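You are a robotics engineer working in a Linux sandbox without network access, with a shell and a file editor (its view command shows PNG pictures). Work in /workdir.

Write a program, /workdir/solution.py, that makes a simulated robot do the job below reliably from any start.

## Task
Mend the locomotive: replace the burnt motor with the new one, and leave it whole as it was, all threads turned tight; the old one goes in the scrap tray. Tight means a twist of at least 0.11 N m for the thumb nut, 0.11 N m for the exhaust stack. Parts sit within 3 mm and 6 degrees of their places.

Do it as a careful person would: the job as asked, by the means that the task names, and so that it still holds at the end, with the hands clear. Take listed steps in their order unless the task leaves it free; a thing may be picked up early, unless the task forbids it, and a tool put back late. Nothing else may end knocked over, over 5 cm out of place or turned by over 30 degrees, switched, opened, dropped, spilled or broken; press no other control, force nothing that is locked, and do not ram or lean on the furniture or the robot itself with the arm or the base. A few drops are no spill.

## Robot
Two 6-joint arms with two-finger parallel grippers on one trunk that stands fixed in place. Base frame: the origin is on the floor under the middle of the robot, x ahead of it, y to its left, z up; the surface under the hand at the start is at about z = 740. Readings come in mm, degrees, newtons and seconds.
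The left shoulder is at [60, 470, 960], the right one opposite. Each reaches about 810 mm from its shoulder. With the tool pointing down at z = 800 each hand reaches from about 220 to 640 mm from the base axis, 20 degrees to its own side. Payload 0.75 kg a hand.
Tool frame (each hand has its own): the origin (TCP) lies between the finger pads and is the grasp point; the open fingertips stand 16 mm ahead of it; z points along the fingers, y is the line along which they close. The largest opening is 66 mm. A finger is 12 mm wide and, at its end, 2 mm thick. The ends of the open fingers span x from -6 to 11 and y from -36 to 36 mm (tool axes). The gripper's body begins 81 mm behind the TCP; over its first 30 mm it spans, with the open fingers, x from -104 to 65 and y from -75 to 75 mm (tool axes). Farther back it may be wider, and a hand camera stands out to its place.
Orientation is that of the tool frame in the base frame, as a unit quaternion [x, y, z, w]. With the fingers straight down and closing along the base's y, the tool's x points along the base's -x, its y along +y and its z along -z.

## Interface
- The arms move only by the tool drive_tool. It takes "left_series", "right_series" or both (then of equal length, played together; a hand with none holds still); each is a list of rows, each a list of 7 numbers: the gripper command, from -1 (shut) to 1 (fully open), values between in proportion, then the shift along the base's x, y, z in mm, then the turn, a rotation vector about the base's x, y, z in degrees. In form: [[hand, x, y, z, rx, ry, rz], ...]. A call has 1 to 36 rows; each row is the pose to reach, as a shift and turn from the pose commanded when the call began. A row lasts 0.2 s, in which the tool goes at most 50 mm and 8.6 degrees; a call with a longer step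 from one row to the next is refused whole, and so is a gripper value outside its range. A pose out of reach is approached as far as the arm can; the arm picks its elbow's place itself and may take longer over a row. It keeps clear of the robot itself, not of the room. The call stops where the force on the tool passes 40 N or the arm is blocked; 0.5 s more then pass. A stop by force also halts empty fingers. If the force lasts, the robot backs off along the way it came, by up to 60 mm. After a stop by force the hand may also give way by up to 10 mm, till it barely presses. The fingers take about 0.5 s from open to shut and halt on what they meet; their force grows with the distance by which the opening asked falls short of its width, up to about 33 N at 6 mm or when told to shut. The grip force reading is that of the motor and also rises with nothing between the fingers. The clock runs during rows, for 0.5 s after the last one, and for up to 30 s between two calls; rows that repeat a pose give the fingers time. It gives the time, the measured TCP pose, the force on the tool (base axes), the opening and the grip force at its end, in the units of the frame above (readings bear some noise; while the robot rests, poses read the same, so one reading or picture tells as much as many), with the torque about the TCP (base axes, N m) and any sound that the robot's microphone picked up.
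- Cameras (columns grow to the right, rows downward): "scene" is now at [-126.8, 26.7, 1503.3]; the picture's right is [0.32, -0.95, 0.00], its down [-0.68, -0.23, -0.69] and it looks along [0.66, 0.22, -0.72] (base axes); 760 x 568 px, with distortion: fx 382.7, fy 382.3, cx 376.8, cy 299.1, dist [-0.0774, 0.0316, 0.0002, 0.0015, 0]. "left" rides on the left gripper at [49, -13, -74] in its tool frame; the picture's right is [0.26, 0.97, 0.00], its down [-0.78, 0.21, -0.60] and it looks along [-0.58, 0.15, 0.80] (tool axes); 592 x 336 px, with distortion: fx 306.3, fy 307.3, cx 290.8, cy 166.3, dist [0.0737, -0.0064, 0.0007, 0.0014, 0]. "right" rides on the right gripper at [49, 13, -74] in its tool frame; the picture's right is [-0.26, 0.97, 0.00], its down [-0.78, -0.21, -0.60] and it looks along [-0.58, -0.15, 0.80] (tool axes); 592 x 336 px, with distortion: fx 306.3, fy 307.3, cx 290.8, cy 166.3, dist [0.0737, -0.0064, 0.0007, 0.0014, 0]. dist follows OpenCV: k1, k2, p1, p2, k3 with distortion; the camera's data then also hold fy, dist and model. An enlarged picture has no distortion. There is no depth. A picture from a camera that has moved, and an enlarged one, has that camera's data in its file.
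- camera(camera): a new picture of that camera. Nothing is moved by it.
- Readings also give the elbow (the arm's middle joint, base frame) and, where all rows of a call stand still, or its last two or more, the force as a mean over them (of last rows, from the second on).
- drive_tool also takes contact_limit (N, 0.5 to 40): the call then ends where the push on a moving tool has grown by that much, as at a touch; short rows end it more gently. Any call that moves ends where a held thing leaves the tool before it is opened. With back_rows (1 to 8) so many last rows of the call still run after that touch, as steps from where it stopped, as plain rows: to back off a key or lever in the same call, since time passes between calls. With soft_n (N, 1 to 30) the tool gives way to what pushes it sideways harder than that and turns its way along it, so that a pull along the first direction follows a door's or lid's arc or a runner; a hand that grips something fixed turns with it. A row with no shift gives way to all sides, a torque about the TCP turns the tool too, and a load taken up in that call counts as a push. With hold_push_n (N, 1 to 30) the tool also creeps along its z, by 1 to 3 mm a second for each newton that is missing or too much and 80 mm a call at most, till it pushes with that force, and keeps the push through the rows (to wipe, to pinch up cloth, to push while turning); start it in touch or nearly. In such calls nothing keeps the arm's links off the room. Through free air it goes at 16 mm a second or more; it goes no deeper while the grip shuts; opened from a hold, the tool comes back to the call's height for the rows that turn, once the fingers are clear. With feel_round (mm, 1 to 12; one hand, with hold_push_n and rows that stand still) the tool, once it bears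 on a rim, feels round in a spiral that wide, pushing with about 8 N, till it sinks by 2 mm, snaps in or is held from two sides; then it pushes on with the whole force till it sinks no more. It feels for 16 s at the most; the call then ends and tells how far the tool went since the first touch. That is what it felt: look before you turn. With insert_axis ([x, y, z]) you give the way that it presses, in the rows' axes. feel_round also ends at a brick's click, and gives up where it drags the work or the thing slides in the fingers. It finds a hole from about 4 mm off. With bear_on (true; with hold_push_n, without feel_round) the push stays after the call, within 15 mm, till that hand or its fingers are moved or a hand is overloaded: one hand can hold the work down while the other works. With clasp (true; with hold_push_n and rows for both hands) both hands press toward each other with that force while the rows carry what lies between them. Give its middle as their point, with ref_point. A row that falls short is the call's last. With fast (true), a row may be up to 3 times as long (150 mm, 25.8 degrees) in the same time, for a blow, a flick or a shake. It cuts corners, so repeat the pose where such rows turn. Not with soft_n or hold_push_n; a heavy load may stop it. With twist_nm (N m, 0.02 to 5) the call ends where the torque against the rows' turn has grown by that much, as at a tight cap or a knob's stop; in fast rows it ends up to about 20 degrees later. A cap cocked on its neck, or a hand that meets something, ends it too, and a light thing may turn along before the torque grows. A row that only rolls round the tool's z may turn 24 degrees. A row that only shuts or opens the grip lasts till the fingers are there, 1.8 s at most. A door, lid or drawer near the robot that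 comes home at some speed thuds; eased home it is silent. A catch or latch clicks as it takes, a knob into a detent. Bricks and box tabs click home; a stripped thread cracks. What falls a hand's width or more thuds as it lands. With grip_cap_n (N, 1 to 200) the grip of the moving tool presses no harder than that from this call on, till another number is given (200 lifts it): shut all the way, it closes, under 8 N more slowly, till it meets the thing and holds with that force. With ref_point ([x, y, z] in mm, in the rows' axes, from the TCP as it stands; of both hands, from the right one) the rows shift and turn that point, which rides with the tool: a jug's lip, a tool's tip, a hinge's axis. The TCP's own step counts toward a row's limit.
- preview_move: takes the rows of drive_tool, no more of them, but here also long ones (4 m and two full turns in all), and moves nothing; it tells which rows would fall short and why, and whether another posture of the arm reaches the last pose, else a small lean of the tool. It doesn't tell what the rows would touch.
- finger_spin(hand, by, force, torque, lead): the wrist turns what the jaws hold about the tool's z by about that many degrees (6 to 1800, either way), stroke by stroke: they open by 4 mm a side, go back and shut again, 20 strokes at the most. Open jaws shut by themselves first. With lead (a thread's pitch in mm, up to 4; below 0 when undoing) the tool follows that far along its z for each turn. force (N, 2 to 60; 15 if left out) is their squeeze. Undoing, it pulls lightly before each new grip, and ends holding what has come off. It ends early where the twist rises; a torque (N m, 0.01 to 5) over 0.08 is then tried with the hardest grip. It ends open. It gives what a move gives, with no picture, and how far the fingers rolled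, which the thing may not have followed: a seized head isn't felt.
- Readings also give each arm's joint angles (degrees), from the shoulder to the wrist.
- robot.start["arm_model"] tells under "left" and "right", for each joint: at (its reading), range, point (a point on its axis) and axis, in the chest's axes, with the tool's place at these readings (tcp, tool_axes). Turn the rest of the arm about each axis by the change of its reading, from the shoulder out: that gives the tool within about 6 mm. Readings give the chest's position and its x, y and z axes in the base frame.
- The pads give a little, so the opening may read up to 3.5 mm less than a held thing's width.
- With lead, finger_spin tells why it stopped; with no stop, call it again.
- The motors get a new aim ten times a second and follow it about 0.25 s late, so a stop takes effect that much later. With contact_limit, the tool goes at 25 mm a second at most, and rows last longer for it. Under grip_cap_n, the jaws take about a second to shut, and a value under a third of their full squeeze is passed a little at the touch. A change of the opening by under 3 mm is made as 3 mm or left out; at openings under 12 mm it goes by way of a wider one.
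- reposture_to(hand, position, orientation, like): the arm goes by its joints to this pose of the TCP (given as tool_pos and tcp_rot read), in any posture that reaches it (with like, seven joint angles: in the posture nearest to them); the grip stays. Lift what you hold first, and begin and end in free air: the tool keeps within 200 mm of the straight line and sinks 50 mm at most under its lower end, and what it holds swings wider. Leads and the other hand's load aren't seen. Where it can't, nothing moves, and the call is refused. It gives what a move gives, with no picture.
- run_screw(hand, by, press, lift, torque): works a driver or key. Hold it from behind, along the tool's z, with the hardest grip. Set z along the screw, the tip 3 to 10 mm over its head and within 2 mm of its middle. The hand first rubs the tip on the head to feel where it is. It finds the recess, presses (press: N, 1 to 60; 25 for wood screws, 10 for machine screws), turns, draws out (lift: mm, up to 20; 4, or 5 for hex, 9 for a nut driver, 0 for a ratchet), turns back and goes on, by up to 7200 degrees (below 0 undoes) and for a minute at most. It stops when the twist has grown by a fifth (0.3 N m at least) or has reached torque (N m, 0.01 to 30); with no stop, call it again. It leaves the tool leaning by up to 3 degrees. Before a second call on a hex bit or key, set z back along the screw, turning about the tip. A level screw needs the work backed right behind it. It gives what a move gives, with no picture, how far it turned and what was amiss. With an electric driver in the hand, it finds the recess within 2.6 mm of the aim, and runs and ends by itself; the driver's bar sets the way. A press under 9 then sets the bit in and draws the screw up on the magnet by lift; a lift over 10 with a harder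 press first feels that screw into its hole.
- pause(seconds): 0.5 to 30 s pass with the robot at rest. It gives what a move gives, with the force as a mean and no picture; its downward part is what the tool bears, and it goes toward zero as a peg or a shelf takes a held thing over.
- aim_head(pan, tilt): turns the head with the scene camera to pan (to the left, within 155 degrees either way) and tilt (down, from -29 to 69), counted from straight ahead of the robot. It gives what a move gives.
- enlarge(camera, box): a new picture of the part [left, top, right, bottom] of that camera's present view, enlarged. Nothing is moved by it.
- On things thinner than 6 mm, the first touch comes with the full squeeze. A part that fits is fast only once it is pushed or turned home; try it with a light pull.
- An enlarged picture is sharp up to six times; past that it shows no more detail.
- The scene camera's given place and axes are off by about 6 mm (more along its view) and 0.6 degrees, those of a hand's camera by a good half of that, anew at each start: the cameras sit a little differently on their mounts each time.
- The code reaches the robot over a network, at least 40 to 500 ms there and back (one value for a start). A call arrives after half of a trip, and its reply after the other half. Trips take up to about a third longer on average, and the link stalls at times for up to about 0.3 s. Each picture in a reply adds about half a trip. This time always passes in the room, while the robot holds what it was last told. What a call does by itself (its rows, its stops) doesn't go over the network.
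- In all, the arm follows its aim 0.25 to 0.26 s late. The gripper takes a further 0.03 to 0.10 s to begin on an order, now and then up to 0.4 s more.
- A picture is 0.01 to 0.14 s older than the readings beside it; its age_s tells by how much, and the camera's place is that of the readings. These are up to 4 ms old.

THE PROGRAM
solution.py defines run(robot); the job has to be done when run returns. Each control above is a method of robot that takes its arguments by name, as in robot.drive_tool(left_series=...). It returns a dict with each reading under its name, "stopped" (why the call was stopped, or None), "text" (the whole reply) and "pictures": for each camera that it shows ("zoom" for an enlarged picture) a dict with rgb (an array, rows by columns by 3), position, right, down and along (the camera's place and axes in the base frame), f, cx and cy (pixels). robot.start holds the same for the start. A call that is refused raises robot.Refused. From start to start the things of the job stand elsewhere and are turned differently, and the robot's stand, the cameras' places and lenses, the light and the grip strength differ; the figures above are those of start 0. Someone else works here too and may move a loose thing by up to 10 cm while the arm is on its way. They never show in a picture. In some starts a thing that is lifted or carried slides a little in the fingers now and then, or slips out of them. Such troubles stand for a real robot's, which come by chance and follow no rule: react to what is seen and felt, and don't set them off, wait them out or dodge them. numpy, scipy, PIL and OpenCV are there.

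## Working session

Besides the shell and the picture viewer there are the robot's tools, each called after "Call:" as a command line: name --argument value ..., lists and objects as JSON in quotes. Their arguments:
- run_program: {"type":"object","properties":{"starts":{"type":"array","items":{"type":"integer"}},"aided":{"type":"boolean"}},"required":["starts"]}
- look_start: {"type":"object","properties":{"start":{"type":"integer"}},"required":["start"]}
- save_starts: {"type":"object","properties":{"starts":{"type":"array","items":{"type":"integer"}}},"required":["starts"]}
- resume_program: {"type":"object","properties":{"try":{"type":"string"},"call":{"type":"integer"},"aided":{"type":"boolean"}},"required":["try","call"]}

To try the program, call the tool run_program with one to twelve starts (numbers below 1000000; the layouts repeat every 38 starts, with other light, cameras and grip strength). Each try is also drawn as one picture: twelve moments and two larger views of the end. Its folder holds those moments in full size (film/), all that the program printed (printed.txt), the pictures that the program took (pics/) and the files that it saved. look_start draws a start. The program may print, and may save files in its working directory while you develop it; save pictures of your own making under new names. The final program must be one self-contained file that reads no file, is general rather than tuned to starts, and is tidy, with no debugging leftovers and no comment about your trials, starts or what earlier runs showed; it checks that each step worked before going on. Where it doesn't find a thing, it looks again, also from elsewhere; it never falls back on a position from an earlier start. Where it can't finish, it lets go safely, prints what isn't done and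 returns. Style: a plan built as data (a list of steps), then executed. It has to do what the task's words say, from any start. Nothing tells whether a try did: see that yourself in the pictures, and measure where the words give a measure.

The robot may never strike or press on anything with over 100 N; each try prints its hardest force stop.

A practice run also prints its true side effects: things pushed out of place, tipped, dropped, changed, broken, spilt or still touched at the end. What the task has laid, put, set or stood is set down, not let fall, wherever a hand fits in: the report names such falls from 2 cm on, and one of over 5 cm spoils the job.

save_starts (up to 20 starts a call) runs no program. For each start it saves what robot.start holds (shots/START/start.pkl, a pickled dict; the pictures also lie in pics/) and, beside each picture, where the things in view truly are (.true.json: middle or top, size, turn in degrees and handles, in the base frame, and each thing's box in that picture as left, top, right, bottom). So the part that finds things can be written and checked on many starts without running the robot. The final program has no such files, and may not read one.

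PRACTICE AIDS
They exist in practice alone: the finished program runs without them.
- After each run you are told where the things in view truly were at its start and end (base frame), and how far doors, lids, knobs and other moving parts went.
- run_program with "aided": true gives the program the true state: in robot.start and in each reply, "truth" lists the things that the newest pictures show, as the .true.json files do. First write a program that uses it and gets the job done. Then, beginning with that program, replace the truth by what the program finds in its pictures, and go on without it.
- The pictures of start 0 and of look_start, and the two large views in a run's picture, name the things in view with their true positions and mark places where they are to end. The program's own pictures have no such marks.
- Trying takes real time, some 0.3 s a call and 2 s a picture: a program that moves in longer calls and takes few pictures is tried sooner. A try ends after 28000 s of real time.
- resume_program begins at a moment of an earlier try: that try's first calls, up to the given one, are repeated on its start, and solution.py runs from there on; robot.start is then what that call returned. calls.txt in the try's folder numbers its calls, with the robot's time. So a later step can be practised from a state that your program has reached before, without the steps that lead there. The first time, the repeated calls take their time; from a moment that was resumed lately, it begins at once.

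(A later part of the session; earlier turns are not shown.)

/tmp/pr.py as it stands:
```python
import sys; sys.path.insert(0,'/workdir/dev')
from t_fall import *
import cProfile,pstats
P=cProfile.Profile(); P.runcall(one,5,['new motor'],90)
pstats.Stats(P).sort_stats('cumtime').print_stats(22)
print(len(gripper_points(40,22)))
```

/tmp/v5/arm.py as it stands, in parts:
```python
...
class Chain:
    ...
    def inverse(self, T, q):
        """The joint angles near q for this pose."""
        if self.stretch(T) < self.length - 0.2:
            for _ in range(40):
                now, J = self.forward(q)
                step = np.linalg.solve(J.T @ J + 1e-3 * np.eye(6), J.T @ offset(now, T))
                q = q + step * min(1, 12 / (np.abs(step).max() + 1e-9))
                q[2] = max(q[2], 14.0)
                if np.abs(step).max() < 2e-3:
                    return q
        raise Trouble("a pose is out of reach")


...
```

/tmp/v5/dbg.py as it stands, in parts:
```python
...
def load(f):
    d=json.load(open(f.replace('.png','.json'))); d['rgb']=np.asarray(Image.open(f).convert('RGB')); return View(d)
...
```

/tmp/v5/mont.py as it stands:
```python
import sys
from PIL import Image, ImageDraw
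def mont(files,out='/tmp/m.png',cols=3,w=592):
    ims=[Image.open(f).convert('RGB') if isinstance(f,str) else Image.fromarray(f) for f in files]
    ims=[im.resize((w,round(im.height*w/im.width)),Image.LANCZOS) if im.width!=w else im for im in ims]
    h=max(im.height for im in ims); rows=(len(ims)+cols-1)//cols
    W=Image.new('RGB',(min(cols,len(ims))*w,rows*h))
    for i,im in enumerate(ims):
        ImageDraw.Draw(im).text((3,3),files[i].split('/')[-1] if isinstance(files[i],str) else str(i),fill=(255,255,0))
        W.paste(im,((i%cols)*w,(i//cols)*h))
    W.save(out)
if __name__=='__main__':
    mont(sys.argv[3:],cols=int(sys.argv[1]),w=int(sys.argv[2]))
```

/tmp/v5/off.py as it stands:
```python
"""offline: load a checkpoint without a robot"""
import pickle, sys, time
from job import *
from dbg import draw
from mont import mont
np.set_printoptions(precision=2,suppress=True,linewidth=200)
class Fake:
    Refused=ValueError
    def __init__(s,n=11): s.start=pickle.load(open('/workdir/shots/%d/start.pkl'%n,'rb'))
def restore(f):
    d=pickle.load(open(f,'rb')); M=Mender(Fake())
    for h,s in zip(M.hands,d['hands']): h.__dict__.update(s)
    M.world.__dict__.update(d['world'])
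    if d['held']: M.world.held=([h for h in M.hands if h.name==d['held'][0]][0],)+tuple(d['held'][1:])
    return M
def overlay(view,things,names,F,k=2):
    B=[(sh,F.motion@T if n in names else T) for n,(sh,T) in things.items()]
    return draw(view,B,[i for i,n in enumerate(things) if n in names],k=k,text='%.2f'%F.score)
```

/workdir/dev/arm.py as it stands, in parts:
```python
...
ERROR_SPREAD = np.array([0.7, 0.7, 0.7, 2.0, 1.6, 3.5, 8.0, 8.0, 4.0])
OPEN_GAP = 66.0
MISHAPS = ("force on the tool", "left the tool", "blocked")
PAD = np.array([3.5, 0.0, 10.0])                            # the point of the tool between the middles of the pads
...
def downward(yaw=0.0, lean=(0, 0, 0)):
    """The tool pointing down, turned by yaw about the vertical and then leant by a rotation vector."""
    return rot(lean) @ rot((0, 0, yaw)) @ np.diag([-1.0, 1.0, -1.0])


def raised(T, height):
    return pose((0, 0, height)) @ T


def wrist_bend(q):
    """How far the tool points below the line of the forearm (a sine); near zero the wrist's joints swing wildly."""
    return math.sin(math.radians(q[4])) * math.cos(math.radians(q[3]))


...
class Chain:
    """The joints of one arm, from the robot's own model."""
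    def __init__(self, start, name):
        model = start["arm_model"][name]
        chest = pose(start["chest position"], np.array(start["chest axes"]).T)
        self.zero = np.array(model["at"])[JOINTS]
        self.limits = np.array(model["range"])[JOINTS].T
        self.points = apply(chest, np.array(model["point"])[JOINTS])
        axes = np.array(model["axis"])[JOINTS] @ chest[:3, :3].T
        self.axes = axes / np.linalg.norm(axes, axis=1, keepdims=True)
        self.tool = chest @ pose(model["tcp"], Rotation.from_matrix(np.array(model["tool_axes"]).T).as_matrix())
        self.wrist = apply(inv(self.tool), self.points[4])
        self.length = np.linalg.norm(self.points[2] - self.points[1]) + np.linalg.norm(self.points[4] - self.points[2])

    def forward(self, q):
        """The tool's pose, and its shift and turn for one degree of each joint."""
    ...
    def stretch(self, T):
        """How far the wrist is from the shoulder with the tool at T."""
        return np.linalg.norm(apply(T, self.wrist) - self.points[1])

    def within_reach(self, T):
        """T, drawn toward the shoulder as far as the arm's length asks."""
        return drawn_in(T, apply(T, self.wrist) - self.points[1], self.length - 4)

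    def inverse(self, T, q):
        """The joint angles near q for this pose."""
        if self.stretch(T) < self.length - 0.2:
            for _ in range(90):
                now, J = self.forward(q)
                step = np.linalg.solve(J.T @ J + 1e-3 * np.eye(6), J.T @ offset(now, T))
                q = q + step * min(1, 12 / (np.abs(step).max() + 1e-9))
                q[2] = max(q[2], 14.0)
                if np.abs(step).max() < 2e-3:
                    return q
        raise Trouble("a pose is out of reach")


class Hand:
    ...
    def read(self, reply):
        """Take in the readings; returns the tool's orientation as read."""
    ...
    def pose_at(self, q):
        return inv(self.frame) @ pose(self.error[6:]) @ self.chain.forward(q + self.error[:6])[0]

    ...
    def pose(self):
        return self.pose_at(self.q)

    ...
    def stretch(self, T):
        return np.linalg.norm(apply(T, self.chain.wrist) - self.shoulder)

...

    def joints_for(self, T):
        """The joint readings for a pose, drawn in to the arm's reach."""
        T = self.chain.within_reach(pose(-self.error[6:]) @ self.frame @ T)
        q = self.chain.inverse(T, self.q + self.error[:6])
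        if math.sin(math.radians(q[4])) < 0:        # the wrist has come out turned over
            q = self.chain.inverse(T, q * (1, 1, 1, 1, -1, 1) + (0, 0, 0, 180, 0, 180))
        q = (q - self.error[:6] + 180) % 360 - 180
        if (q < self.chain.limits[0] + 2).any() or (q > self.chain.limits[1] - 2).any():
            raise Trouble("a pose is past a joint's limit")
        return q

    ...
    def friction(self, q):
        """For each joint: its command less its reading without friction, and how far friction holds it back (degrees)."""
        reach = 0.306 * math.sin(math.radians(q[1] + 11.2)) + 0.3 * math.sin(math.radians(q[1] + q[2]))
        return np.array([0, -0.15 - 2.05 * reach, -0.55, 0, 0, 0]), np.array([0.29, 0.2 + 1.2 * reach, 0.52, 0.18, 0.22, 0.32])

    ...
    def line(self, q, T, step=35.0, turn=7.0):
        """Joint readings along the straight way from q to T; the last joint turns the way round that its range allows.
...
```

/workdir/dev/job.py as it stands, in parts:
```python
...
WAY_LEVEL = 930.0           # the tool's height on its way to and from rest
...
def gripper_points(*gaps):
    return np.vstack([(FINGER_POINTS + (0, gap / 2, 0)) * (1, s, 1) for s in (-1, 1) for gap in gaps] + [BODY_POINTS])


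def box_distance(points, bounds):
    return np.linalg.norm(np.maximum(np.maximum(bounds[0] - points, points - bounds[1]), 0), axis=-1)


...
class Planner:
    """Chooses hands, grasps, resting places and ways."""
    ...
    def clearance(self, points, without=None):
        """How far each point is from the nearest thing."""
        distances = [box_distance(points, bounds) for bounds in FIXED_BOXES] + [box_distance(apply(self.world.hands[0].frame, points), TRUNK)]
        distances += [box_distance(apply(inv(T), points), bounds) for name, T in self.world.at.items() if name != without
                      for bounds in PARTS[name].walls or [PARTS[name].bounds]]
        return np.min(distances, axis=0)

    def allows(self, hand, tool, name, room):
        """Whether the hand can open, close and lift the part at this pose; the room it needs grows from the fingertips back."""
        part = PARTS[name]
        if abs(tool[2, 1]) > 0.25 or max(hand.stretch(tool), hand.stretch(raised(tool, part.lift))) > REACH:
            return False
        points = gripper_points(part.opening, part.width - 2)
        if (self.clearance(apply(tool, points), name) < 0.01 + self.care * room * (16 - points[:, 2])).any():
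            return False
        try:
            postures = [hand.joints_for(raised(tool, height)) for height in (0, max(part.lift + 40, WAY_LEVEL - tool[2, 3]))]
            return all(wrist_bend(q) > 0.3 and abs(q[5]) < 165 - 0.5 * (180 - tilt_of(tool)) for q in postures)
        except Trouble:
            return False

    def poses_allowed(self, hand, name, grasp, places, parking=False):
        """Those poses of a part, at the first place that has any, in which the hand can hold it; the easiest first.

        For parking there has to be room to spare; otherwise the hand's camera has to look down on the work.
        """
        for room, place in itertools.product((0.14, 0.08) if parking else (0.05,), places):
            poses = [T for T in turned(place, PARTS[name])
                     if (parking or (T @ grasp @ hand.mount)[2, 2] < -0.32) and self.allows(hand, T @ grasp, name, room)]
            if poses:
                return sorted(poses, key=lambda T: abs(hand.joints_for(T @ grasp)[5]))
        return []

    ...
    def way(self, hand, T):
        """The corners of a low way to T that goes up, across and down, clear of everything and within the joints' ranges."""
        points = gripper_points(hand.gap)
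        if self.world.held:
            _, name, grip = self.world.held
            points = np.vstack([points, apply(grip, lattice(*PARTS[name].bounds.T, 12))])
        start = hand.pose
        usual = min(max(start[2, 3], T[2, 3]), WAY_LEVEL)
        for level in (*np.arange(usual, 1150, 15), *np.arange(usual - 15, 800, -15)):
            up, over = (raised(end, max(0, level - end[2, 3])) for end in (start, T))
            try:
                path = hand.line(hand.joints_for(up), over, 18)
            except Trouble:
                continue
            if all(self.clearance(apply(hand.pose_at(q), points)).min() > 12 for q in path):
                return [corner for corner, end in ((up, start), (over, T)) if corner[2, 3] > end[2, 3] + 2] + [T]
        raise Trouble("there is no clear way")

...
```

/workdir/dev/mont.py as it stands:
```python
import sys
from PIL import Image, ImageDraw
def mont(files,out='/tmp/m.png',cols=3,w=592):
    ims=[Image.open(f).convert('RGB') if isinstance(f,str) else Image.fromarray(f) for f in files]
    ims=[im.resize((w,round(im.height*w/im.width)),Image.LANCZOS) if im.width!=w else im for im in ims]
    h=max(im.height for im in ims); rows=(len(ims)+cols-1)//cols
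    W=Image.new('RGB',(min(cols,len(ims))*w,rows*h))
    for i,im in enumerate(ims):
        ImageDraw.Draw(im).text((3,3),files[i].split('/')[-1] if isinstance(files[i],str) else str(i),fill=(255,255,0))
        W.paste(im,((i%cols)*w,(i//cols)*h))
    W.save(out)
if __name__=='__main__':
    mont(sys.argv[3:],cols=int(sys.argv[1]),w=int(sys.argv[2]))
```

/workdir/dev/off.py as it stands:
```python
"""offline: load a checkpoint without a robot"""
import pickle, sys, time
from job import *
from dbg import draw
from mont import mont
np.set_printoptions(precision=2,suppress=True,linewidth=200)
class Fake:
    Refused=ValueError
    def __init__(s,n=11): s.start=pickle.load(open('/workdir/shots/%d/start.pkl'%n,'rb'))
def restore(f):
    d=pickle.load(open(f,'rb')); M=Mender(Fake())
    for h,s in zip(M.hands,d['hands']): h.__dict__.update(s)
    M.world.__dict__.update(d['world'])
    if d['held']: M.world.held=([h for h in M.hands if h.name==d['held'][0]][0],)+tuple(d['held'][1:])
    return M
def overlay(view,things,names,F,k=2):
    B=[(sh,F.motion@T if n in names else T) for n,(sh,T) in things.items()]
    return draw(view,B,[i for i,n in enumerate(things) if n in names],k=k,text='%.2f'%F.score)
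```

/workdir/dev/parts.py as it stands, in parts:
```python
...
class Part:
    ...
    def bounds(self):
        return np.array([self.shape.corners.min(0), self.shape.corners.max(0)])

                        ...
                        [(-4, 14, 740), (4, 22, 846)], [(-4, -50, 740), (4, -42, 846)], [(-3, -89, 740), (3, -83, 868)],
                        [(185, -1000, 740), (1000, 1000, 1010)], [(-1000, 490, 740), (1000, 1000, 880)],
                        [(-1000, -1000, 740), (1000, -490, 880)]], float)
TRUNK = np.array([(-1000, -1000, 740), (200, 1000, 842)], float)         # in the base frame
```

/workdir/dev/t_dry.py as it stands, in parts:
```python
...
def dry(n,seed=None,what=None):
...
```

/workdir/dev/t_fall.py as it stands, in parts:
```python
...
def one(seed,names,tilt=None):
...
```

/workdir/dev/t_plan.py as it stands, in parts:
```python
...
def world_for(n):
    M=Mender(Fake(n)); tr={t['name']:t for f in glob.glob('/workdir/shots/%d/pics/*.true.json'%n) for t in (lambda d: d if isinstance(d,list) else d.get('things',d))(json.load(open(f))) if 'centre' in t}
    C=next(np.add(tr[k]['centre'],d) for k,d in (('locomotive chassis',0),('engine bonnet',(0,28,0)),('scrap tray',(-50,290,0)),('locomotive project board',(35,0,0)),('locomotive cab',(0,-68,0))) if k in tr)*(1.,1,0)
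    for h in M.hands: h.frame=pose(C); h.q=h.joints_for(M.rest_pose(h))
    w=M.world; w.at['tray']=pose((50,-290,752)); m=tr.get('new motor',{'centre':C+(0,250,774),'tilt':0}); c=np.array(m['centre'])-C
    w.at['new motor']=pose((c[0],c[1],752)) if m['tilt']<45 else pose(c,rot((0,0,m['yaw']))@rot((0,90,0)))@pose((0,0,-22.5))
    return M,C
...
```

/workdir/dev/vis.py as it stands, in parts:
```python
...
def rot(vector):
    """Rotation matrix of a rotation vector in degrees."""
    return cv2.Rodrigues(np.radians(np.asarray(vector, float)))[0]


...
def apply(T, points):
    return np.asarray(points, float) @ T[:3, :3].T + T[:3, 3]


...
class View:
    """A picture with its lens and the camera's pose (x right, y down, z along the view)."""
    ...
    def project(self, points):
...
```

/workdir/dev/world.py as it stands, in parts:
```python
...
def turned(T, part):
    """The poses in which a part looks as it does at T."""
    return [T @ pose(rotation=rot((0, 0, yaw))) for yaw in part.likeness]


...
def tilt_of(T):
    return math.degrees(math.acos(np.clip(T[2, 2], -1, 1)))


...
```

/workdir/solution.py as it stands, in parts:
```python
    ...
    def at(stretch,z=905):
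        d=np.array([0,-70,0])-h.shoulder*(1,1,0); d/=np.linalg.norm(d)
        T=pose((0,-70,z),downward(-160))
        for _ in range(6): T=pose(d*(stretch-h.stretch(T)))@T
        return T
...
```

```bash
cd /workdir/dev && python - <<'EOF'
s=open('arm.py').read()
def rep(a,b):
    global s
    assert s.count(a)==1,(a,s.count(a))
    s=s.replace(a,b)
rep('''        self.length = np.linalg.norm(self.points[2] - self.points[1]) + np.linalg.norm(self.points[4] - self.points[2])
''','''        self.links = np.linalg.norm(np.diff(self.points[[1, 2, 4]], axis=0), axis=1)
        self.length = self.links.sum()
''')
rep('''    def inverse(self, T, q):
''','''    def posture(self, T):
        """The joint angles for a pose within reach, to a tenth of a degree: elbow up, wrist bent forward."""
        (x, y, z), (upper, fore) = apply(T, self.wrist) - self.points[1], self.links
        elbow = math.acos(max(-1, (x * x + y * y + z * z - upper ** 2 - fore ** 2) / (2 * upper * fore)))
        shoulder = math.atan2(math.hypot(x, y), z) - math.atan2(fore * math.sin(elbow), upper + fore * math.cos(elbow))
        swing, shoulder, elbow = np.degrees([math.atan2(y, x), shoulder, elbow])
        R = rot((0, -shoulder - elbow, 0)) @ rot((0, 0, -swing)) @ T[:3, :3]
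        roll, bend, spin = np.degrees([math.atan2(R[1, 2], R[0, 2]), math.acos(np.clip(R[2, 2], -1, 1)), math.atan2(R[2, 1], -R[2, 0])])
        sense = np.sign(self.axes[0, 2])
        return np.array([sense * swing, shoulder - CRANK, elbow + CRANK, sense * roll, bend, sense * spin])

    def inverse(self, T, q):
''')
rep('''            for _ in range(90):''','''            for _ in range(40):''')
rep('''    def joints_for(self, T):
        """The joint readings for a pose, drawn in to the arm's reach."""
        T = self.chain.within_reach(pose(-self.error[6:]) @ self.frame @ T)
        q = self.chain.inverse(T, self.q + self.error[:6])
        if math.sin(math.radians(q[4])) < 0:        # the wrist has come out turned over
            q = self.chain.inverse(T, q * (1, 1, 1, 1, -1, 1) + (0, 0, 0, 180, 0, 180))
        q = (q - self.error[:6] + 180) % 360 - 180
''','''    def joints_for(self, T, exactly=True):
        """The joint readings for a pose, drawn in to the arm's reach."""
        T = self.chain.within_reach(pose(-self.error[6:]) @ self.frame @ T)
        q = self.chain.posture(T)
        q = ((self.chain.inverse(T, q) if exactly else q) - self.error[:6] + 180) % 360 - 180
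''')
rep('''OPEN_GAP = 66.0
''','''CRANK = 11.2                # how far the line from shoulder to elbow leans forward when the joints read zero
OPEN_GAP = 66.0
''')
rep("math.radians(q[1] + 11.2)","math.radians(q[1] + CRANK)")
open('arm.py','w').write(s)
s=open('job.py').read()
rep('''        points = gripper_points(part.opening, part.width - 2)
        if (self.clearance(apply(tool, points), name) < 0.01 + self.care * room * (16 - points[:, 2])).any():
            return False
        try:
            postures = [hand.joints_for(raised(tool, height)) for height in (0, max(part.lift + 40, WAY_LEVEL - tool[2, 3]))]
            return all(wrist_bend(q) > 0.3 and abs(q[5]) < 165 - 0.5 * (180 - tilt_of(tool)) for q in postures)
        except Trouble:
            return False
''','''        try:
            postures = [hand.joints_for(raised(tool, height), False) for height in (0, max(part.lift + 40, WAY_LEVEL - tool[2, 3]))]
        except Trouble:
            return False
        if any(wrist_bend(q) < 0.3 or abs(q[5]) > 165 - 0.5 * (180 - tilt_of(tool)) for q in postures):
            return False
        points = gripper_points(part.opening, part.width - 2)
        return (self.clearance(apply(tool, points), name) > 0.01 + self.care * room * (16 - points[:, 2])).all()
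''')
rep("key=lambda T: abs(hand.joints_for(T @ grasp)[5]))","key=lambda T: abs(hand.joints_for(T @ grasp, False)[5]))")
open('job.py','w').write(s)
EOF
export OMP_NUM_THREADS=1; cat > /tmp/g.py <<'EOF'
import sys; sys.path.insert(0,'/workdir/dev')
from off import *
rng=np.random.default_rng(0)
for n in (11,4,23):
  for side in ('left','right'):
    c=Chain(Fake(n).start,side); E=[]
    for _ in range(300):
        q=rng.uniform([-100,-10,25,-90,15,-170],[100,69,130,90,125,170]); T=c.forward(q)[0]
        if np.hypot(*(apply(T,c.wrist)-c.points[1])[:2])<100: continue
        p=c.posture(T); E.append(np.r_[np.abs(p-q),np.abs(c.inverse(T,p)-q).max()])
    print(np.max(E,0),np.mean(E,0))
EOF
python /tmp/g.py; python /tmp/pr.py | cut -c1-150 | head -32
```

```text
[0.05 0.09 0.15 0.17 0.06 0.22 0.  ] [0.01 0.03 0.04 0.04 0.02 0.07 0.  ]
[0.01 0.03 0.02 0.2  0.06 0.25 0.  ] [0.01 0.03 0.02 0.04 0.03 0.06 0.  ]
[0.02 0.05 0.08 0.16 0.06 0.2  0.  ] [0.01 0.03 0.04 0.04 0.02 0.05 0.  ]
[0.03 0.09 0.15 0.16 0.11 0.2  0.  ] [0.01 0.03 0.04 0.05 0.03 0.05 0.  ]
[0.06 0.08 0.15 0.24 0.1  0.21 0.  ] [0.01 0.03 0.04 0.05 0.03 0.05 0.  ]
[0.03 0.03 0.08 0.14 0.08 0.16 0.  ] [0.01 0.02 0.01 0.04 0.03 0.05 0.  ]
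ok   5 20 [485. -45.] 12s ['TUMBLED new motor t90 @9,290', 'via ne l+90(128,-142) t90>90 c1.0', 'via ne l-48(27,-130) t90>0 c1.0']
         3720358 function calls (3720344 primitive calls) in 12.138 seconds

   Ordered by: cumulative time
   List reduced from 470 to 22 due to restriction <22>

   ncalls  tottime  percall  cumtime  percall filename:lineno(function)
        1    0.000    0.000   12.138   12.138 /workdir/dev/t_fall.py:15(one)
        1    0.000    0.000   11.593   11.593 /workdir/dev/job.py:508(put_on)
        1    0.000    0.000   10.747   10.747 /workdir/dev/job.py:333(fetch)
        9    0.000    0.000    8.862    0.985 /workdir/dev/job.py:163(first_of)
     1042    0.077    0.000    8.772    0.008 /workdir/dev/job.py:85(poses_allowed)
        6    0.000    0.000    8.608    1.435 /workdir/dev/t_dry.py:54(nm)
        6    0.000    0.000    8.599    1.433 /workdir/dev/job.py:172(next_move)
       26    0.002    0.000    8.255    0.317 /workdir/dev/job.py:108(deliver)
    10299    0.118    0.000    8.178    0.001 /workdir/dev/job.py:71(allows)
        2    0.000    0.000    8.034    4.017 /workdir/dev/job.py:131(stopover)
       23    0.000    0.000    7.446    0.324 /workdir/dev/job.py:115(transfer)
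       19    0.000    0.000    7.379    0.388 /workdir/dev/job.py:510(<lambda>)
      307    0.015    0.000    7.289    0.024 /workdir/dev/job.py:97(grasps)
     2871    0.166    0.000    7.256    0.003 /workdir/dev/job.py:64(clearance)
       18    0.000    0.000    6.855    0.381 /workdir/dev/job.py:138(<genexpr>)
    66251    2.293    0.000    5.177    0.000 /workdir/dev/job.py:38(box_distance)
   146954    2.652    0.000    2.652    0.000 {method 'reduce' of 'numpy.ufunc' objects}
        9    0.000    0.000    2.449    0.272 /workdir/dev/job.py:258(travel)
     8276    0.150    0.000    1.373    0.000 /workdir/dev/arm.py:173(joints_for)
   107102    1.317    0.000    1.349    0.000 /workdir/dev/vis.py:31(apply)
       29    0.000    0.000    1.327    0.046 /workdir/dev/arm.py:285(move)


1912
```

```bash
cd /workdir/dev && python - <<'EOF'
s=open('arm.py').read()
def rep(a,b):
    global s
    assert s.count(a)==1,(a,s.count(a))
    s=s.replace(a,b)
rep('''            for _ in range(40):''','''            for _ in range(90):''')
open('arm.py','w').write(s)
s=open('job.py').read()
rep('''    return np.linalg.norm(np.maximum(np.maximum(bounds[0] - points, points - bounds[1]), 0), axis=-1)
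''','''    return np.sqrt(sum((x - np.clip(x, low, high)) ** 2 for x, low, high in zip(points.T, *bounds)))
''')
open('job.py','w').write(s)
EOF
export OMP_NUM_THREADS=1; (timeout 400 python t_fall.py 0 40 new_motor 90 > /tmp/p1.txt 2>&1 & timeout 400 python t_fall.py 100 40 new_motor 90 > /tmp/p2.txt 2>&1; wait; cat /tmp/p1.txt /tmp/p2.txt | cut -c1-330 | awk '{print}' | grep -v "^ok" ; cat /tmp/p1.txt /tmp/p2.txt | cut -c1-4 | sort | uniq -c)
```

```text
FAIL 9 12 [435.   5.] 2s ['TUMBLED new motor t90 @-37,279', 'via ne l-78(-5,20) t90>90 c1.0', 'via ne l-48(17,-134) t90>0 c1.0', "Trouble('there is no clear way') ['set_down', 'travel', 'way']"]
FAIL 13 26 [385. 105.] 1s ['TUMBLED new motor t90 @104,348', 'via re l+0(1,14) t0>0 c1.0', "Trouble('no hand has the room or the reach') ['nm', 'next_move', 'first_of']"]
FAIL 17 22 [385.  55.] 55s ['TUMBLED new motor t90 @-65,270', 'via re l+0(13,-152) t0>0 c1.0', 'via ba l+0(102,103) t0>0 c1.0', "Trouble('no hand has the room or the reach') ['nm', 'next_move', 'first_of']"]
FAIL 103 16 [385.  55.] 1s ['TUMBLED new motor t90 @62,251', 'via ba l+0(123,133) t0>0 c1.0', "Trouble('no hand has the room or the reach') ['nm', 'next_move', 'first_of']"]
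FAIL 110 17 [435. 105.] 127s ['TUMBLED new motor t90 @20,290', 'via ba l+0(115,126) t0>0 c1.0', "Trouble('no hand has the room or the reach') ['nm', 'next_move', 'first_of']"]
      5 FAIL
     34 ok  
```

```bash
cd /workdir/dev && export OMP_NUM_THREADS=1; cat > /tmp/d.py <<'EOF'
import sys; sys.path.insert(0,'/workdir/dev')
from t_fall import *
_way=Planner.way
def way(self,hand,T):
    try: return _way(self,hand,T)
    except Trouble:
        points = gripper_points(hand.gap); start=hand.pose
        print(start,T,hand.q,hand.joints_for(T))
        for level in np.arange(810,1150,45):
            up, over = (raised(end, max(0, level - end[2, 3])) for end in (start, T))
            try:
                path = hand.line(hand.joints_for(up), over, 18); print(level,np.array([self.clearance(apply(hand.pose_at(q), points)).min() for q in path]).round())
            except Trouble as e: print(level,e)
        raise
Planner.way=way
one(9,['new motor'],90)
dry(12,6)
EOF
python /tmp/d.py
```

```text
[[ -0.74  -0.    -0.67  20.39]
 [ -0.     1.    -0.   276.81]
 [  0.67   0.    -0.74 794.19]
 [  0.     0.     0.     1.  ]] [[ -0.     1.     0.    21.1 ]
 [  0.67   0.    -0.74 281.9 ]
 [ -0.74  -0.    -0.67 824.29]
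 [  0.     0.     0.     1.  ]] [ 19.59  58.78  55.25  13.51 105.91  18.52] [   5.02   30.69  109.25   62.74   56.33 -129.66]
810 [ 9.  5.  2.  0.  0.  0.  2.  8. 17. 30. 46. 51. 55.]
855 [ 9.  5.  2.  0.  0.  0.  2.  8. 17. 30. 46. 65. 63.]
900 [ 9.  5.  2.  0.  0.  0.  3.  9. 18. 31. 48. 69. 83.]
945 a pose is past a joint's limit
990 a pose is past a joint's limit
1035 a pose is past a joint's limit
1080 a pose is past a joint's limit
1125 a pose is past a joint's limit
FAIL 9 12 [435.   5.] 2s ['TUMBLED new motor t90 @-37,279', 'via ne l-78(-5,20) t90>90 c1.0', 'via ne l-48(17,-134) t90>0 c1.0', "Trouble('there is no clear way') ['travel', 'way', 'way']"]
[[  -1.   -0.    0. -105.]
 [  -0.    1.    0.  495.]
 [  -0.    0.   -1. 1060.]
 [   0.    0.    0.    1.]] [[ -0.74  -0.06  -0.67  17.87]
 [ -0.05   1.    -0.04 271.31]
 [  0.67   0.    -0.74 828.09]
 [  0.     0.     0.     1.  ]] [ -6.33 -16.57 107.49  -0.    89.13  -6.38] [ 19.39  54.4   57.08  15.98 107.55  22.44]
810 [152. 140. 129. 118. 109. 102.  97.  95.  95.  89.  80.  71.  63.  55.  47.  39.  32.  25.  18.  11.]
855 [153. 142. 131. 122. 114. 108. 104. 103.  97.  84.  75.  66.  57.  49.  41.  33.  25.  18.  11.]
900 [154. 145. 136. 128. 123. 119. 118. 105.  89.  75.  63.  54.  44.  35.  27.  19.  11.]
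945 [157. 149. 143. 138. 135. 133. 119. 105.  92.  75.  60.  47.  37.  28.  19.  11.]
990 a pose is past a joint's limit
1035 a pose is past a joint's limit
1080 a pose is past a joint's limit
1125 a pose is past a joint's limit
12 6 [435.   5.] 5s {'bend': (0.46, 'set_aside/set_down:bo'), 'J3': (28, 'rest/travel:ba'), 'viewJ3': (42, 'grip_thread/take:re')} ['TUMBLED new motor t180 @6,270', 'via ne l-138(20,-137) t180>90 c1.0', "FAIL step 8 Trouble('there is no clear way') ['put_on', 'fetch', 'take', 'take', 'travel', 'way', 'way']"]
```

```bash
cd /workdir/dev && export OMP_NUM_THREADS=1; cat > /tmp/d.py <<'EOF'
import sys; sys.path.insert(0,'/workdir/dev')
from t_fall import *
def why(M,name='new motor'):
    p,w=M.planner,M.world; part=PARTS[name]; src=w.at[name]; print('axis',src[:3,2],'mid',apply(src,(0,0,22)),{k:T[:2,3].round().tolist() for k,T in w.at.items() if k in w.loose})
    for pitch in (48,-48,66,-66,90,-90,114,-114,132,-132):
      for hand in M.hands[:1]:
        grasp = pose((0, 0, part.hold), downward(0) @ rot((0, pitch, 0))) @ pose(-PAD)
        for T in turned(src,part):
            tool=T@grasp
            if abs(tool[2,1])>.25 or tool[2,2]>0: continue
            try: qs=[hand.joints_for(raised(tool,h),False) for h in (0,930-tool[2,3])]; js='J6 %s bend %s'%([round(q[5]) for q in qs],[round(wrist_bend(q),2) for q in qs])
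            except Trouble as e: js=str(e)
            pts=gripper_points(40,22); P=apply(tool,pts); need=0.01+0.05*(16-pts[:,2])
            bad=[(i,round((box_distance(P,b)-need).min(),1)) for i,b in enumerate(FIXED_BOXES) if (box_distance(P,b)<need).any()]+[k for k,at in w.at.items() if k!=name and (box_distance(apply(inv(at),P),PARTS[k].bounds)<need).any()]
            print('  ',pitch,hand.name,'lean %d'%(180-tilt_of(tool)),'stretch %d'%hand.stretch(raised(tool,45)),js,bad)
_fo=Planner.first_of
def fo(p,*plans): return _fo(p,*[x for x in plans if x[0].func.__name__!='stopover' or not SKIP[0]] if hasattr(plans[0][0],'func') else plans)
SKIP=[0]
for s in (13,103): why(one(s,['new motor'],90))
Planner.stopover=lambda *a:None
for s in (17,110): why(one(s,['new motor'],90))
EOF
python /tmp/d.py | cut -c1-250
```

```text
FAIL 13 26 [385. 105.] 1s ['TUMBLED new motor t90 @104,348', 'via re l+0(1,14) t0>0 c1.0', "Trouble('no hand has the room or the reach') ['nm', 'next_move', 'first_of']"]
axis [0.99 0.15 0.  ] mid [126.53 351.52 764.1 ] {'cab': [-93.0, 266.0], 'stack': [-124.0, -179.0], 'bonnet': [-93.0, 60.0], 'front nut': [-79.0, -149.0], 'ballast': [79.0, 148.0], 'tray': [50.0, -290.0], 'new motor': [105.0, 348.0], 'rear nut': [39.
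   48 left lean 41 stretch 598 a pose is past a joint's limit [(8, np.float64(-6.4))]
   -48 left lean 41 stretch 603 a pose is past a joint's limit [(8, np.float64(-6.4))]
   66 left lean 24 stretch 545 J6 [-172, -171] bend [1.0, 0.95] [(8, np.float64(-6.4))]
   -66 left lean 24 stretch 551 J6 [8, 9] bend [1.0, 0.94] [(8, np.float64(-6.4))]
   90 left lean 0 stretch 462 J6 [-170, -170] bend [0.77, 0.96] [(8, np.float64(-6.4))]
   -90 left lean 0 stretch 469 J6 [10, 10] bend [0.78, 0.96] [(8, np.float64(-6.4))]
   114 left lean 24 stretch 377 J6 [-148, -163] bend [0.23, 0.64] []
   -114 left lean 24 stretch 384 J6 [30, 17] bend [0.25, 0.65] [(8, np.float64(-6.4))]
   132 left lean 41 stretch 322 J6 [-18, -133] bend [-0.29, 0.22] []
   -132 left lean 41 stretch 327 J6 [160, 46] bend [-0.26, 0.22] []
FAIL 103 16 [385.  55.] 1s ['TUMBLED new motor t90 @62,251', 'via ba l+0(123,133) t0>0 c1.0', "Trouble('no hand has the room or the reach') ['nm', 'next_move', 'first_of']"]
axis [ 0.86 -0.52  0.  ] mid [ 80.83 240.45 764.1 ] {'cab': [-93.0, 251.0], 'stack': [-94.0, -209.0], 'bonnet': [-93.0, -103.0], 'rear nut': [24.0, 358.0], 'front nut': [-94.0, 30.0], 'tray': [50.0, -290.0], 'new motor': [62.0, 252.0], 'ballast': [93
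   48 left lean 41 stretch 589 a pose is past a joint's limit [(8, np.float64(-6.4))]
   -48 left lean 41 stretch 594 a pose is past a joint's limit [(8, np.float64(-6.4))]
   66 left lean 24 stretch 535 a pose is past a joint's limit [(8, np.float64(-6.4))]
   -66 left lean 24 stretch 542 J6 [-6, -7] bend [1.0, 0.95] [(8, np.float64(-6.4))]
   90 left lean 0 stretch 453 J6 [172, 172] bend [0.76, 0.95] [(8, np.float64(-3.1))]
   -90 left lean 0 stretch 460 J6 [-8, -8] bend [0.77, 0.96] [(8, np.float64(-6.4))]
   114 left lean 24 stretch 367 J6 [153, 166] bend [0.2, 0.63] ['cab']
   -114 left lean 24 stretch 374 J6 [-25, -13] bend [0.22, 0.63] [(8, np.float64(-1.3))]
   132 left lean 41 stretch 311 J6 [13, 140] bend [-0.32, 0.2] ['cab', 'rear nut']
   -132 left lean 41 stretch 316 J6 [-166, -39] bend [-0.3, 0.21] ['cab']
FAIL 17 22 [385.  55.] 1s ['TUMBLED new motor t90 @-65,270', 'via re l+0(13,-152) t0>0 c1.0', 'via ba l+0(102,103) t0>0 c1.0', "Trouble('no hand has the room or the reach') ['nm', 'next_move', 'first_of']"]
axis [ 0.66 -0.75  0.  ] mid [-51.37 253.54 764.1 ] {'cab': [-93.0, 341.0], 'stack': [-94.0, -209.0], 'bonnet': [-93.0, -103.0], 'front nut': [-94.0, 30.0], 'tray': [50.0, -290.0], 'new motor': [-66.0, 270.0], 'rear nut': [98.0, 194.0], 'ballast': [9
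   48 left lean 41 stretch 461 J6 [171, 168] bend [0.99, 0.95] [(2, np.float64(-3.6)), (3, np.float64(-4.9))]
   -48 left lean 41 stretch 466 J6 [-9, -12] bend [0.99, 0.94] [(3, np.float64(-6.4)), (4, np.float64(-6.4)), 'rear nut']
   66 left lean 24 stretch 409 J6 [170, 167] bend [0.9, 0.99] []
   -66 left lean 24 stretch 415 J6 [-10, -13] bend [0.9, 1.0] [(4, np.float64(-4.9))]
   90 left lean 0 stretch 330 J6 [162, 162] bend [0.56, 0.9] ['cab']
   -90 left lean 0 stretch 336 J6 [-18, -18] bend [0.57, 0.9] ['cab']
   114 left lean 24 stretch 248 J6 [63, 145] bend [-0.01, 0.6] ['cab']
   -114 left lean 24 stretch 254 J6 [-109, -34] bend [0.01, 0.59] ['cab']
   132 left lean 41 stretch 197 J6 [5, 103] bend [-0.5, 0.23] ['cab']
   -132 left lean 41 stretch 201 a pose is past a joint's limit ['cab']
FAIL 110 17 [435. 105.] 0s ['TUMBLED new motor t90 @20,290', 'via ba l+0(115,126) t0>0 c1.0', "Trouble('no hand has the room or the reach') ['nm', 'next_move', 'first_of']"]
axis [ 0.97 -0.26  0.  ] mid [ 41.45 285.17 764.1 ] {'cab': [-122.0, 281.0], 'stack': [-139.0, -90.0], 'bonnet': [-136.0, 45.0], 'rear nut': [-138.0, -164.0], 'front nut': [-94.0, -134.0], 'tray': [50.0, -290.0], 'new motor': [20.0, 291.0], 'ballast'
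   48 left lean 41 stretch 572 a pose is past a joint's limit [(8, np.float64(-6.4))]
   -48 left lean 41 stretch 577 a pose is past a joint's limit [(8, np.float64(-6.4))]
   66 left lean 24 stretch 518 a pose is past a joint's limit []
   -66 left lean 24 stretch 524 J6 [-3, -3] bend [0.99, 0.97] [(8, np.float64(-6.4))]
   90 left lean 0 stretch 435 a pose is past a joint's limit []
   -90 left lean 0 stretch 442 J6 [-4, -4] bend [0.74, 0.95] []
   114 left lean 24 stretch 348 J6 [163, 173] bend [0.16, 0.61] ['cab']
   -114 left lean 24 stretch 355 J6 [-15, -7] bend [0.18, 0.62] []
   132 left lean 41 stretch 292 J6 [5, 155] bend [-0.37, 0.18] ['cab']
   -132 left lean 41 stretch 297 a pose is past a joint's limit ['cab']
```

```bash
cd /workdir/dev && python mont.py 3 640 ../shots/{12,16,17,22,26,29}/pics/000_scene.png; cat > /tmp/g.py <<'EOF'
import json,glob,numpy as np
for n in range(30):
    d={t['name']:t for f in glob.glob('/workdir/shots/%d/pics/*.true.json'%n) for t in (lambda d: d if isinstance(d,list) else d.get('things',d))(json.load(open(f))) if 'centre' in t}
    C=next(np.add(d[k]['centre'],e) for k,e in (('locomotive chassis',0),('engine bonnet',(0,28,0)),('scrap tray',(-50,290,0)),('locomotive project board',(35,0,0))) if k in d)*(1,1,0)
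    print(n,C[:2],[(k,(np.array(t['centre'])-C).astype(int).tolist(),t.get('size')) for k,t in d.items() if not any(x in k for x in ('locomotive','bonnet','stack','tray'))])
EOF
python /tmp/g.py | cut -c1-400
```

```text
0 [435. 105.] [('new motor', [-2, 255, 774], [24.0, 24.0, 45.0])]
1 [435.  55.] [('new motor', [10, 282, 774], [24.0, 24.0, 45.0])]
2 [435. -95.] [('new motor', [52, 236, 774], [24.0, 24.0, 45.0])]
3 [485. -45.] [('new motor', [71, 217, 774], [24.0, 24.0, 45.0])]
4 [435. -45.] [('new motor', [84, 204, 764], [24.0, 24.0, 45.0])]
5 [385. -45.] [('new motor', [-30, 259, 774], [24.0, 24.0, 45.0])]
6 [435.   5.] [('new motor', [-10, 254, 774], [24.0, 24.0, 45.0])]
7 [435. -95.] [('new motor', [73, 261, 774], [24.0, 24.0, 45.0])]
8 [385. -95.] [('new motor', [13, 280, 774], [24.0, 24.0, 45.0])]
9 [385.   5.] [('new motor', [-22, 217, 774], [24.0, 24.0, 45.0])]
10 [385. -45.] [('new motor', [92, 242, 774], [24.0, 24.0, 45.0])]
11 [385.  55.] [('new motor', [22, 248, 774], [24.0, 24.0, 45.0])]
12 [435.   5.] [('new motor', [44, 231, 774], [24.0, 24.0, 45.0])]
13 [435.  55.] [('new motor', [-63, 206, 774], [24.0, 24.0, 45.0])]
14 [385. -95.] [('new motor', [-24, 248, 774], [24.0, 24.0, 45.0])]
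15 [385. -45.] [('new motor', [85, 201, 774], [24.0, 24.0, 45.0])]
16 [385.  55.] [('new motor', [46, 243, 774], [24.0, 24.0, 45.0])]
17 [435. 105.] [('new motor', [59, 233, 774], [24.0, 24.0, 45.0])]
18 [435. -45.] [('new motor', [42, 228, 774], [24.0, 24.0, 45.0])]
19 [385.  55.] [('new motor', [71, 279, 774], [24.0, 24.0, 45.0])]
20 [485. -45.] [('new motor', [-52, 245, 774], [24.0, 24.0, 45.0])]
21 [385. -45.] [('new motor', [58, 269, 774], [24.0, 24.0, 45.0])]
22 [385.  55.] [('new motor', [37, 225, 774], [24.0, 24.0, 45.0])]
23 [435. -95.] [('new motor', [47, 251, 764], [24.0, 24.0, 45.0])]
24 [435. 105.] [('new motor', [-73, 186, 774], [24.0, 24.0, 45.0])]
25 [435.   5.] [('new motor', [-76, 176, 774], [24.0, 24.0, 45.0])]
26 [385. 105.] [('new motor', [57, 248, 774], [24.0, 24.0, 45.0])]
27 [385. -45.] [('new motor', [90, 248, 774], [24.0, 24.0, 45.0])]
28 [385.  55.] [('new motor', [-17, 238, 774], [24.0, 24.0, 45.0])]
29 [485. 105.] [('new motor', [-14, 243, 774], [24.0, 24.0, 45.0])]
```

View /tmp/m.png

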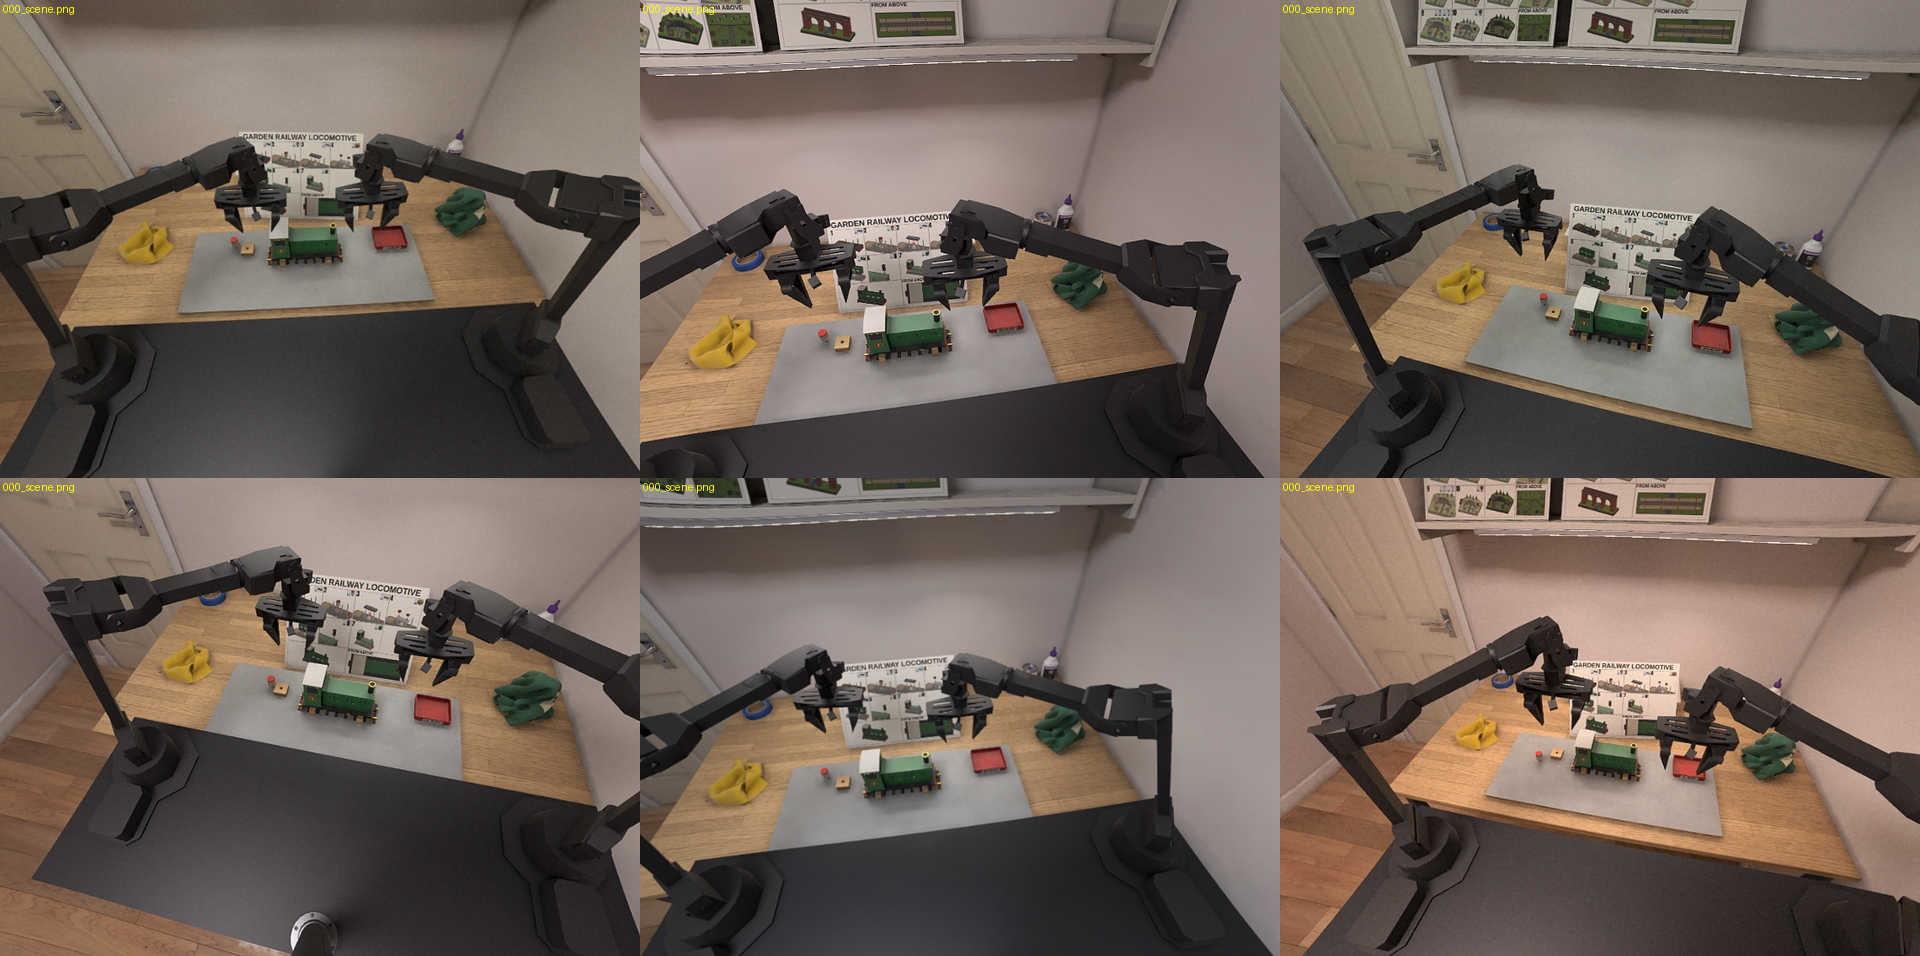

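```bash
cd /workdir/dev && cat > /tmp/g.py <<'EOF'
import sys; sys.path.insert(0,'/workdir/dev')
from t_plan import *
ims=[]
for n in (22,17,29,16):
    M,C=world_for(n); v=View(M.hands[0].robot.start['pictures']['scene']); v.pose=inv(pose(C))@v.pose
    k=3; im=cv2.resize(v.rgb,None,fx=k,fy=k,interpolation=cv2.INTER_CUBIC).copy()
    def seg(a,b,c): 
        p=(v.project(np.linspace(a,b,20))*k+1).astype(np.int32); cv2.polylines(im,[p],False,c,1)
    for x in (120,185,250,300,400): seg((x,-600,740),(x,600,740),(255,0,0))
    for y in range(-500,501,100): seg((120,y,740),(400,y,740),(0,0,255))
    for y in (-200,200): seg((185,y,740),(250,y,1010),(255,0,255))
    seg((250,-200,1010),(250,200,1010),(255,0,255))
    c=(v.project(np.array([200,0,800.]))*k).astype(int); ims.append(im[max(0,c[1]-330):c[1]+270,max(0,c[0]-700):c[0]+700])
mont(ims,cols=2,w=950)
EOF
python /tmp/g.py
```

```text
(no output)
```

View /tmp/m.png

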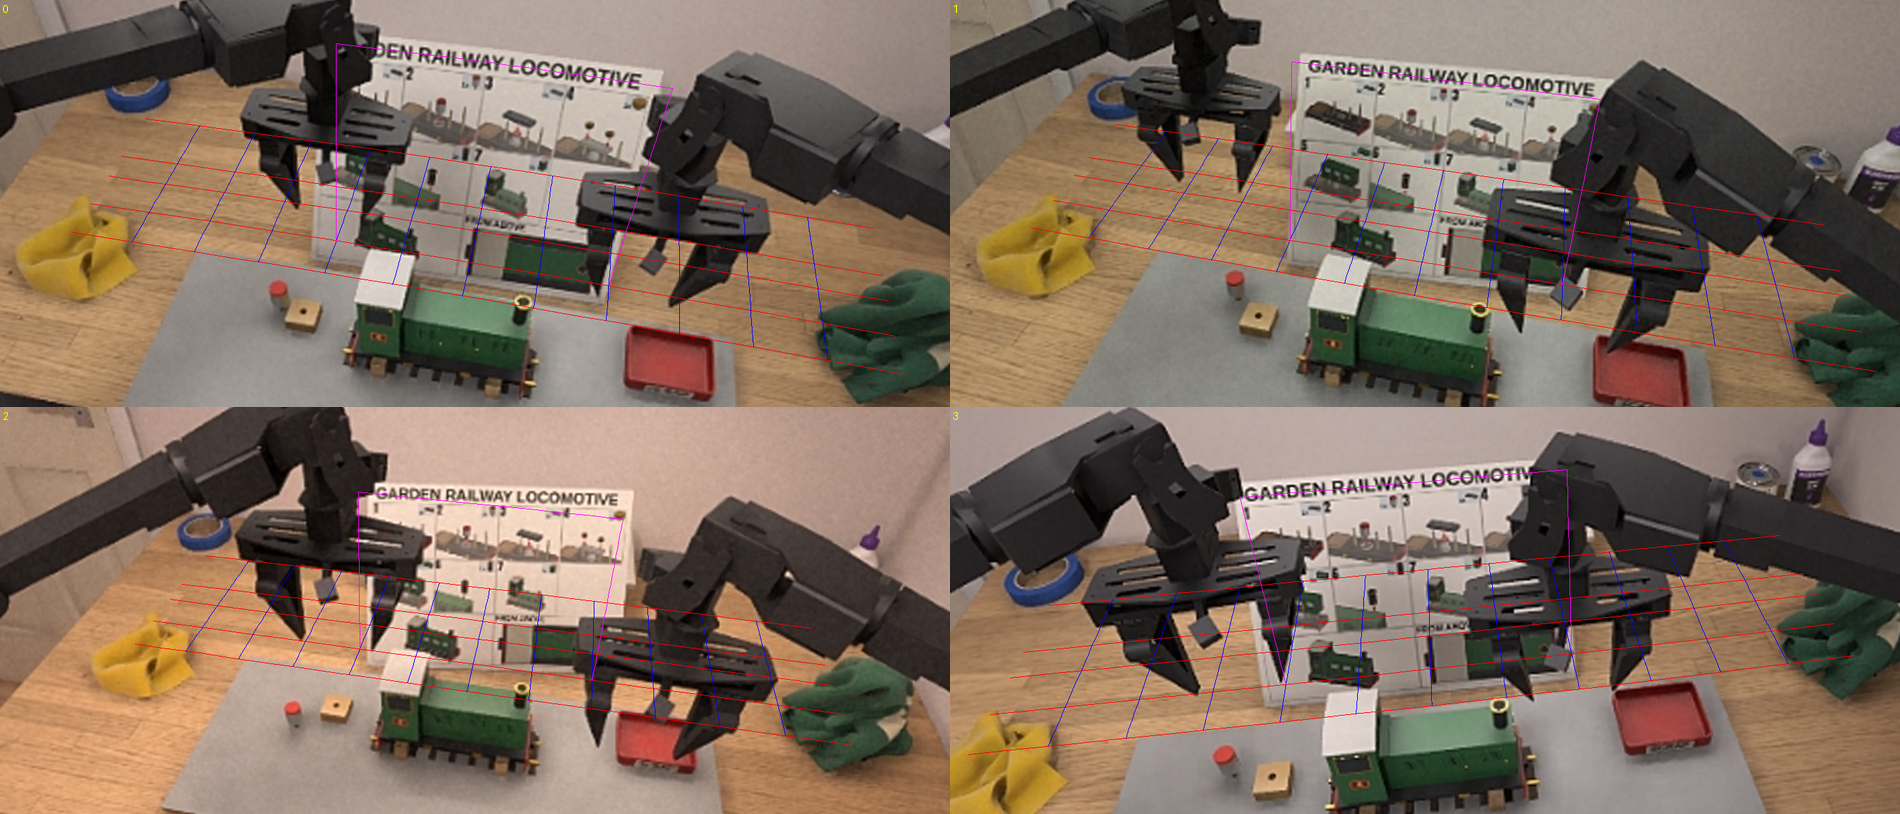

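```bash
cd /workdir/dev && python - <<'EOF'
s=open('parts.py').read()
def rep(a,b):
    global s
    assert s.count(a)==1,(a,s.count(a))
    s=s.replace(a,b)
rep('''                        [(185, -1000, 740), (1000, 1000, 1010)], [(-1000, 490, 740), (1000, 1000, 880)],
                        [(-1000, -1000, 740), (1000, -490, 880)]], float)''','''                        [(185, -225, 740), (1000, 225, 1010)], [(330, -1000, 740), (1000, 1000, 1010)],
                        [(-1000, 490, 740), (1000, 1000, 880)], [(-1000, -1000, 740), (1000, -490, 880)]], float)''')
open('parts.py','w').write(s)
s=open('job.py').read()
rep('''        for level in (*np.arange(usual, 1150, 15), *np.arange(usual - 15, 800, -15)):
''','''        for room, level in itertools.product((12, 4), (*np.arange(usual, 1150, 15), *np.arange(usual - 15, 800, -15))):
''')
rep("points)).min() > 12 for q in path)","points)).min() > room for q in path)")
open('job.py','w').write(s)
EOF
export OMP_NUM_THREADS=1; (timeout 300 python t_fall.py 0 40 new_motor 90 > /tmp/p1.txt 2>&1 & timeout 300 python t_fall.py 100 40 new_motor 90 > /tmp/p2.txt 2>&1; wait; cat /tmp/p1.txt /tmp/p2.txt | cut -c1-330 | awk '{print}' | grep  "^FAIL\|HIT\|JUMP\|LIMIT\|joint-\|c0" ; cat /tmp/p1.txt /tmp/p2.txt | cut -c1-4 | sort | uniq -c)
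```

```text
FAIL 17 22 [385.  55.] 36s ['TUMBLED new motor t90 @-65,270', 'via re l+0(13,-152) t0>0 c1.0', "Trouble('no hand has the room or the reach') ['nm', 'next_move', 'first_of']"]
FAIL 110 17 [435. 105.] 121s ['TUMBLED new motor t90 @20,290', 'via ba l+0(115,126) t0>0 c1.0', "Trouble('no hand has the room or the reach') ['nm', 'next_move', 'first_of']"]
      2 FAIL
     34 ok  
```

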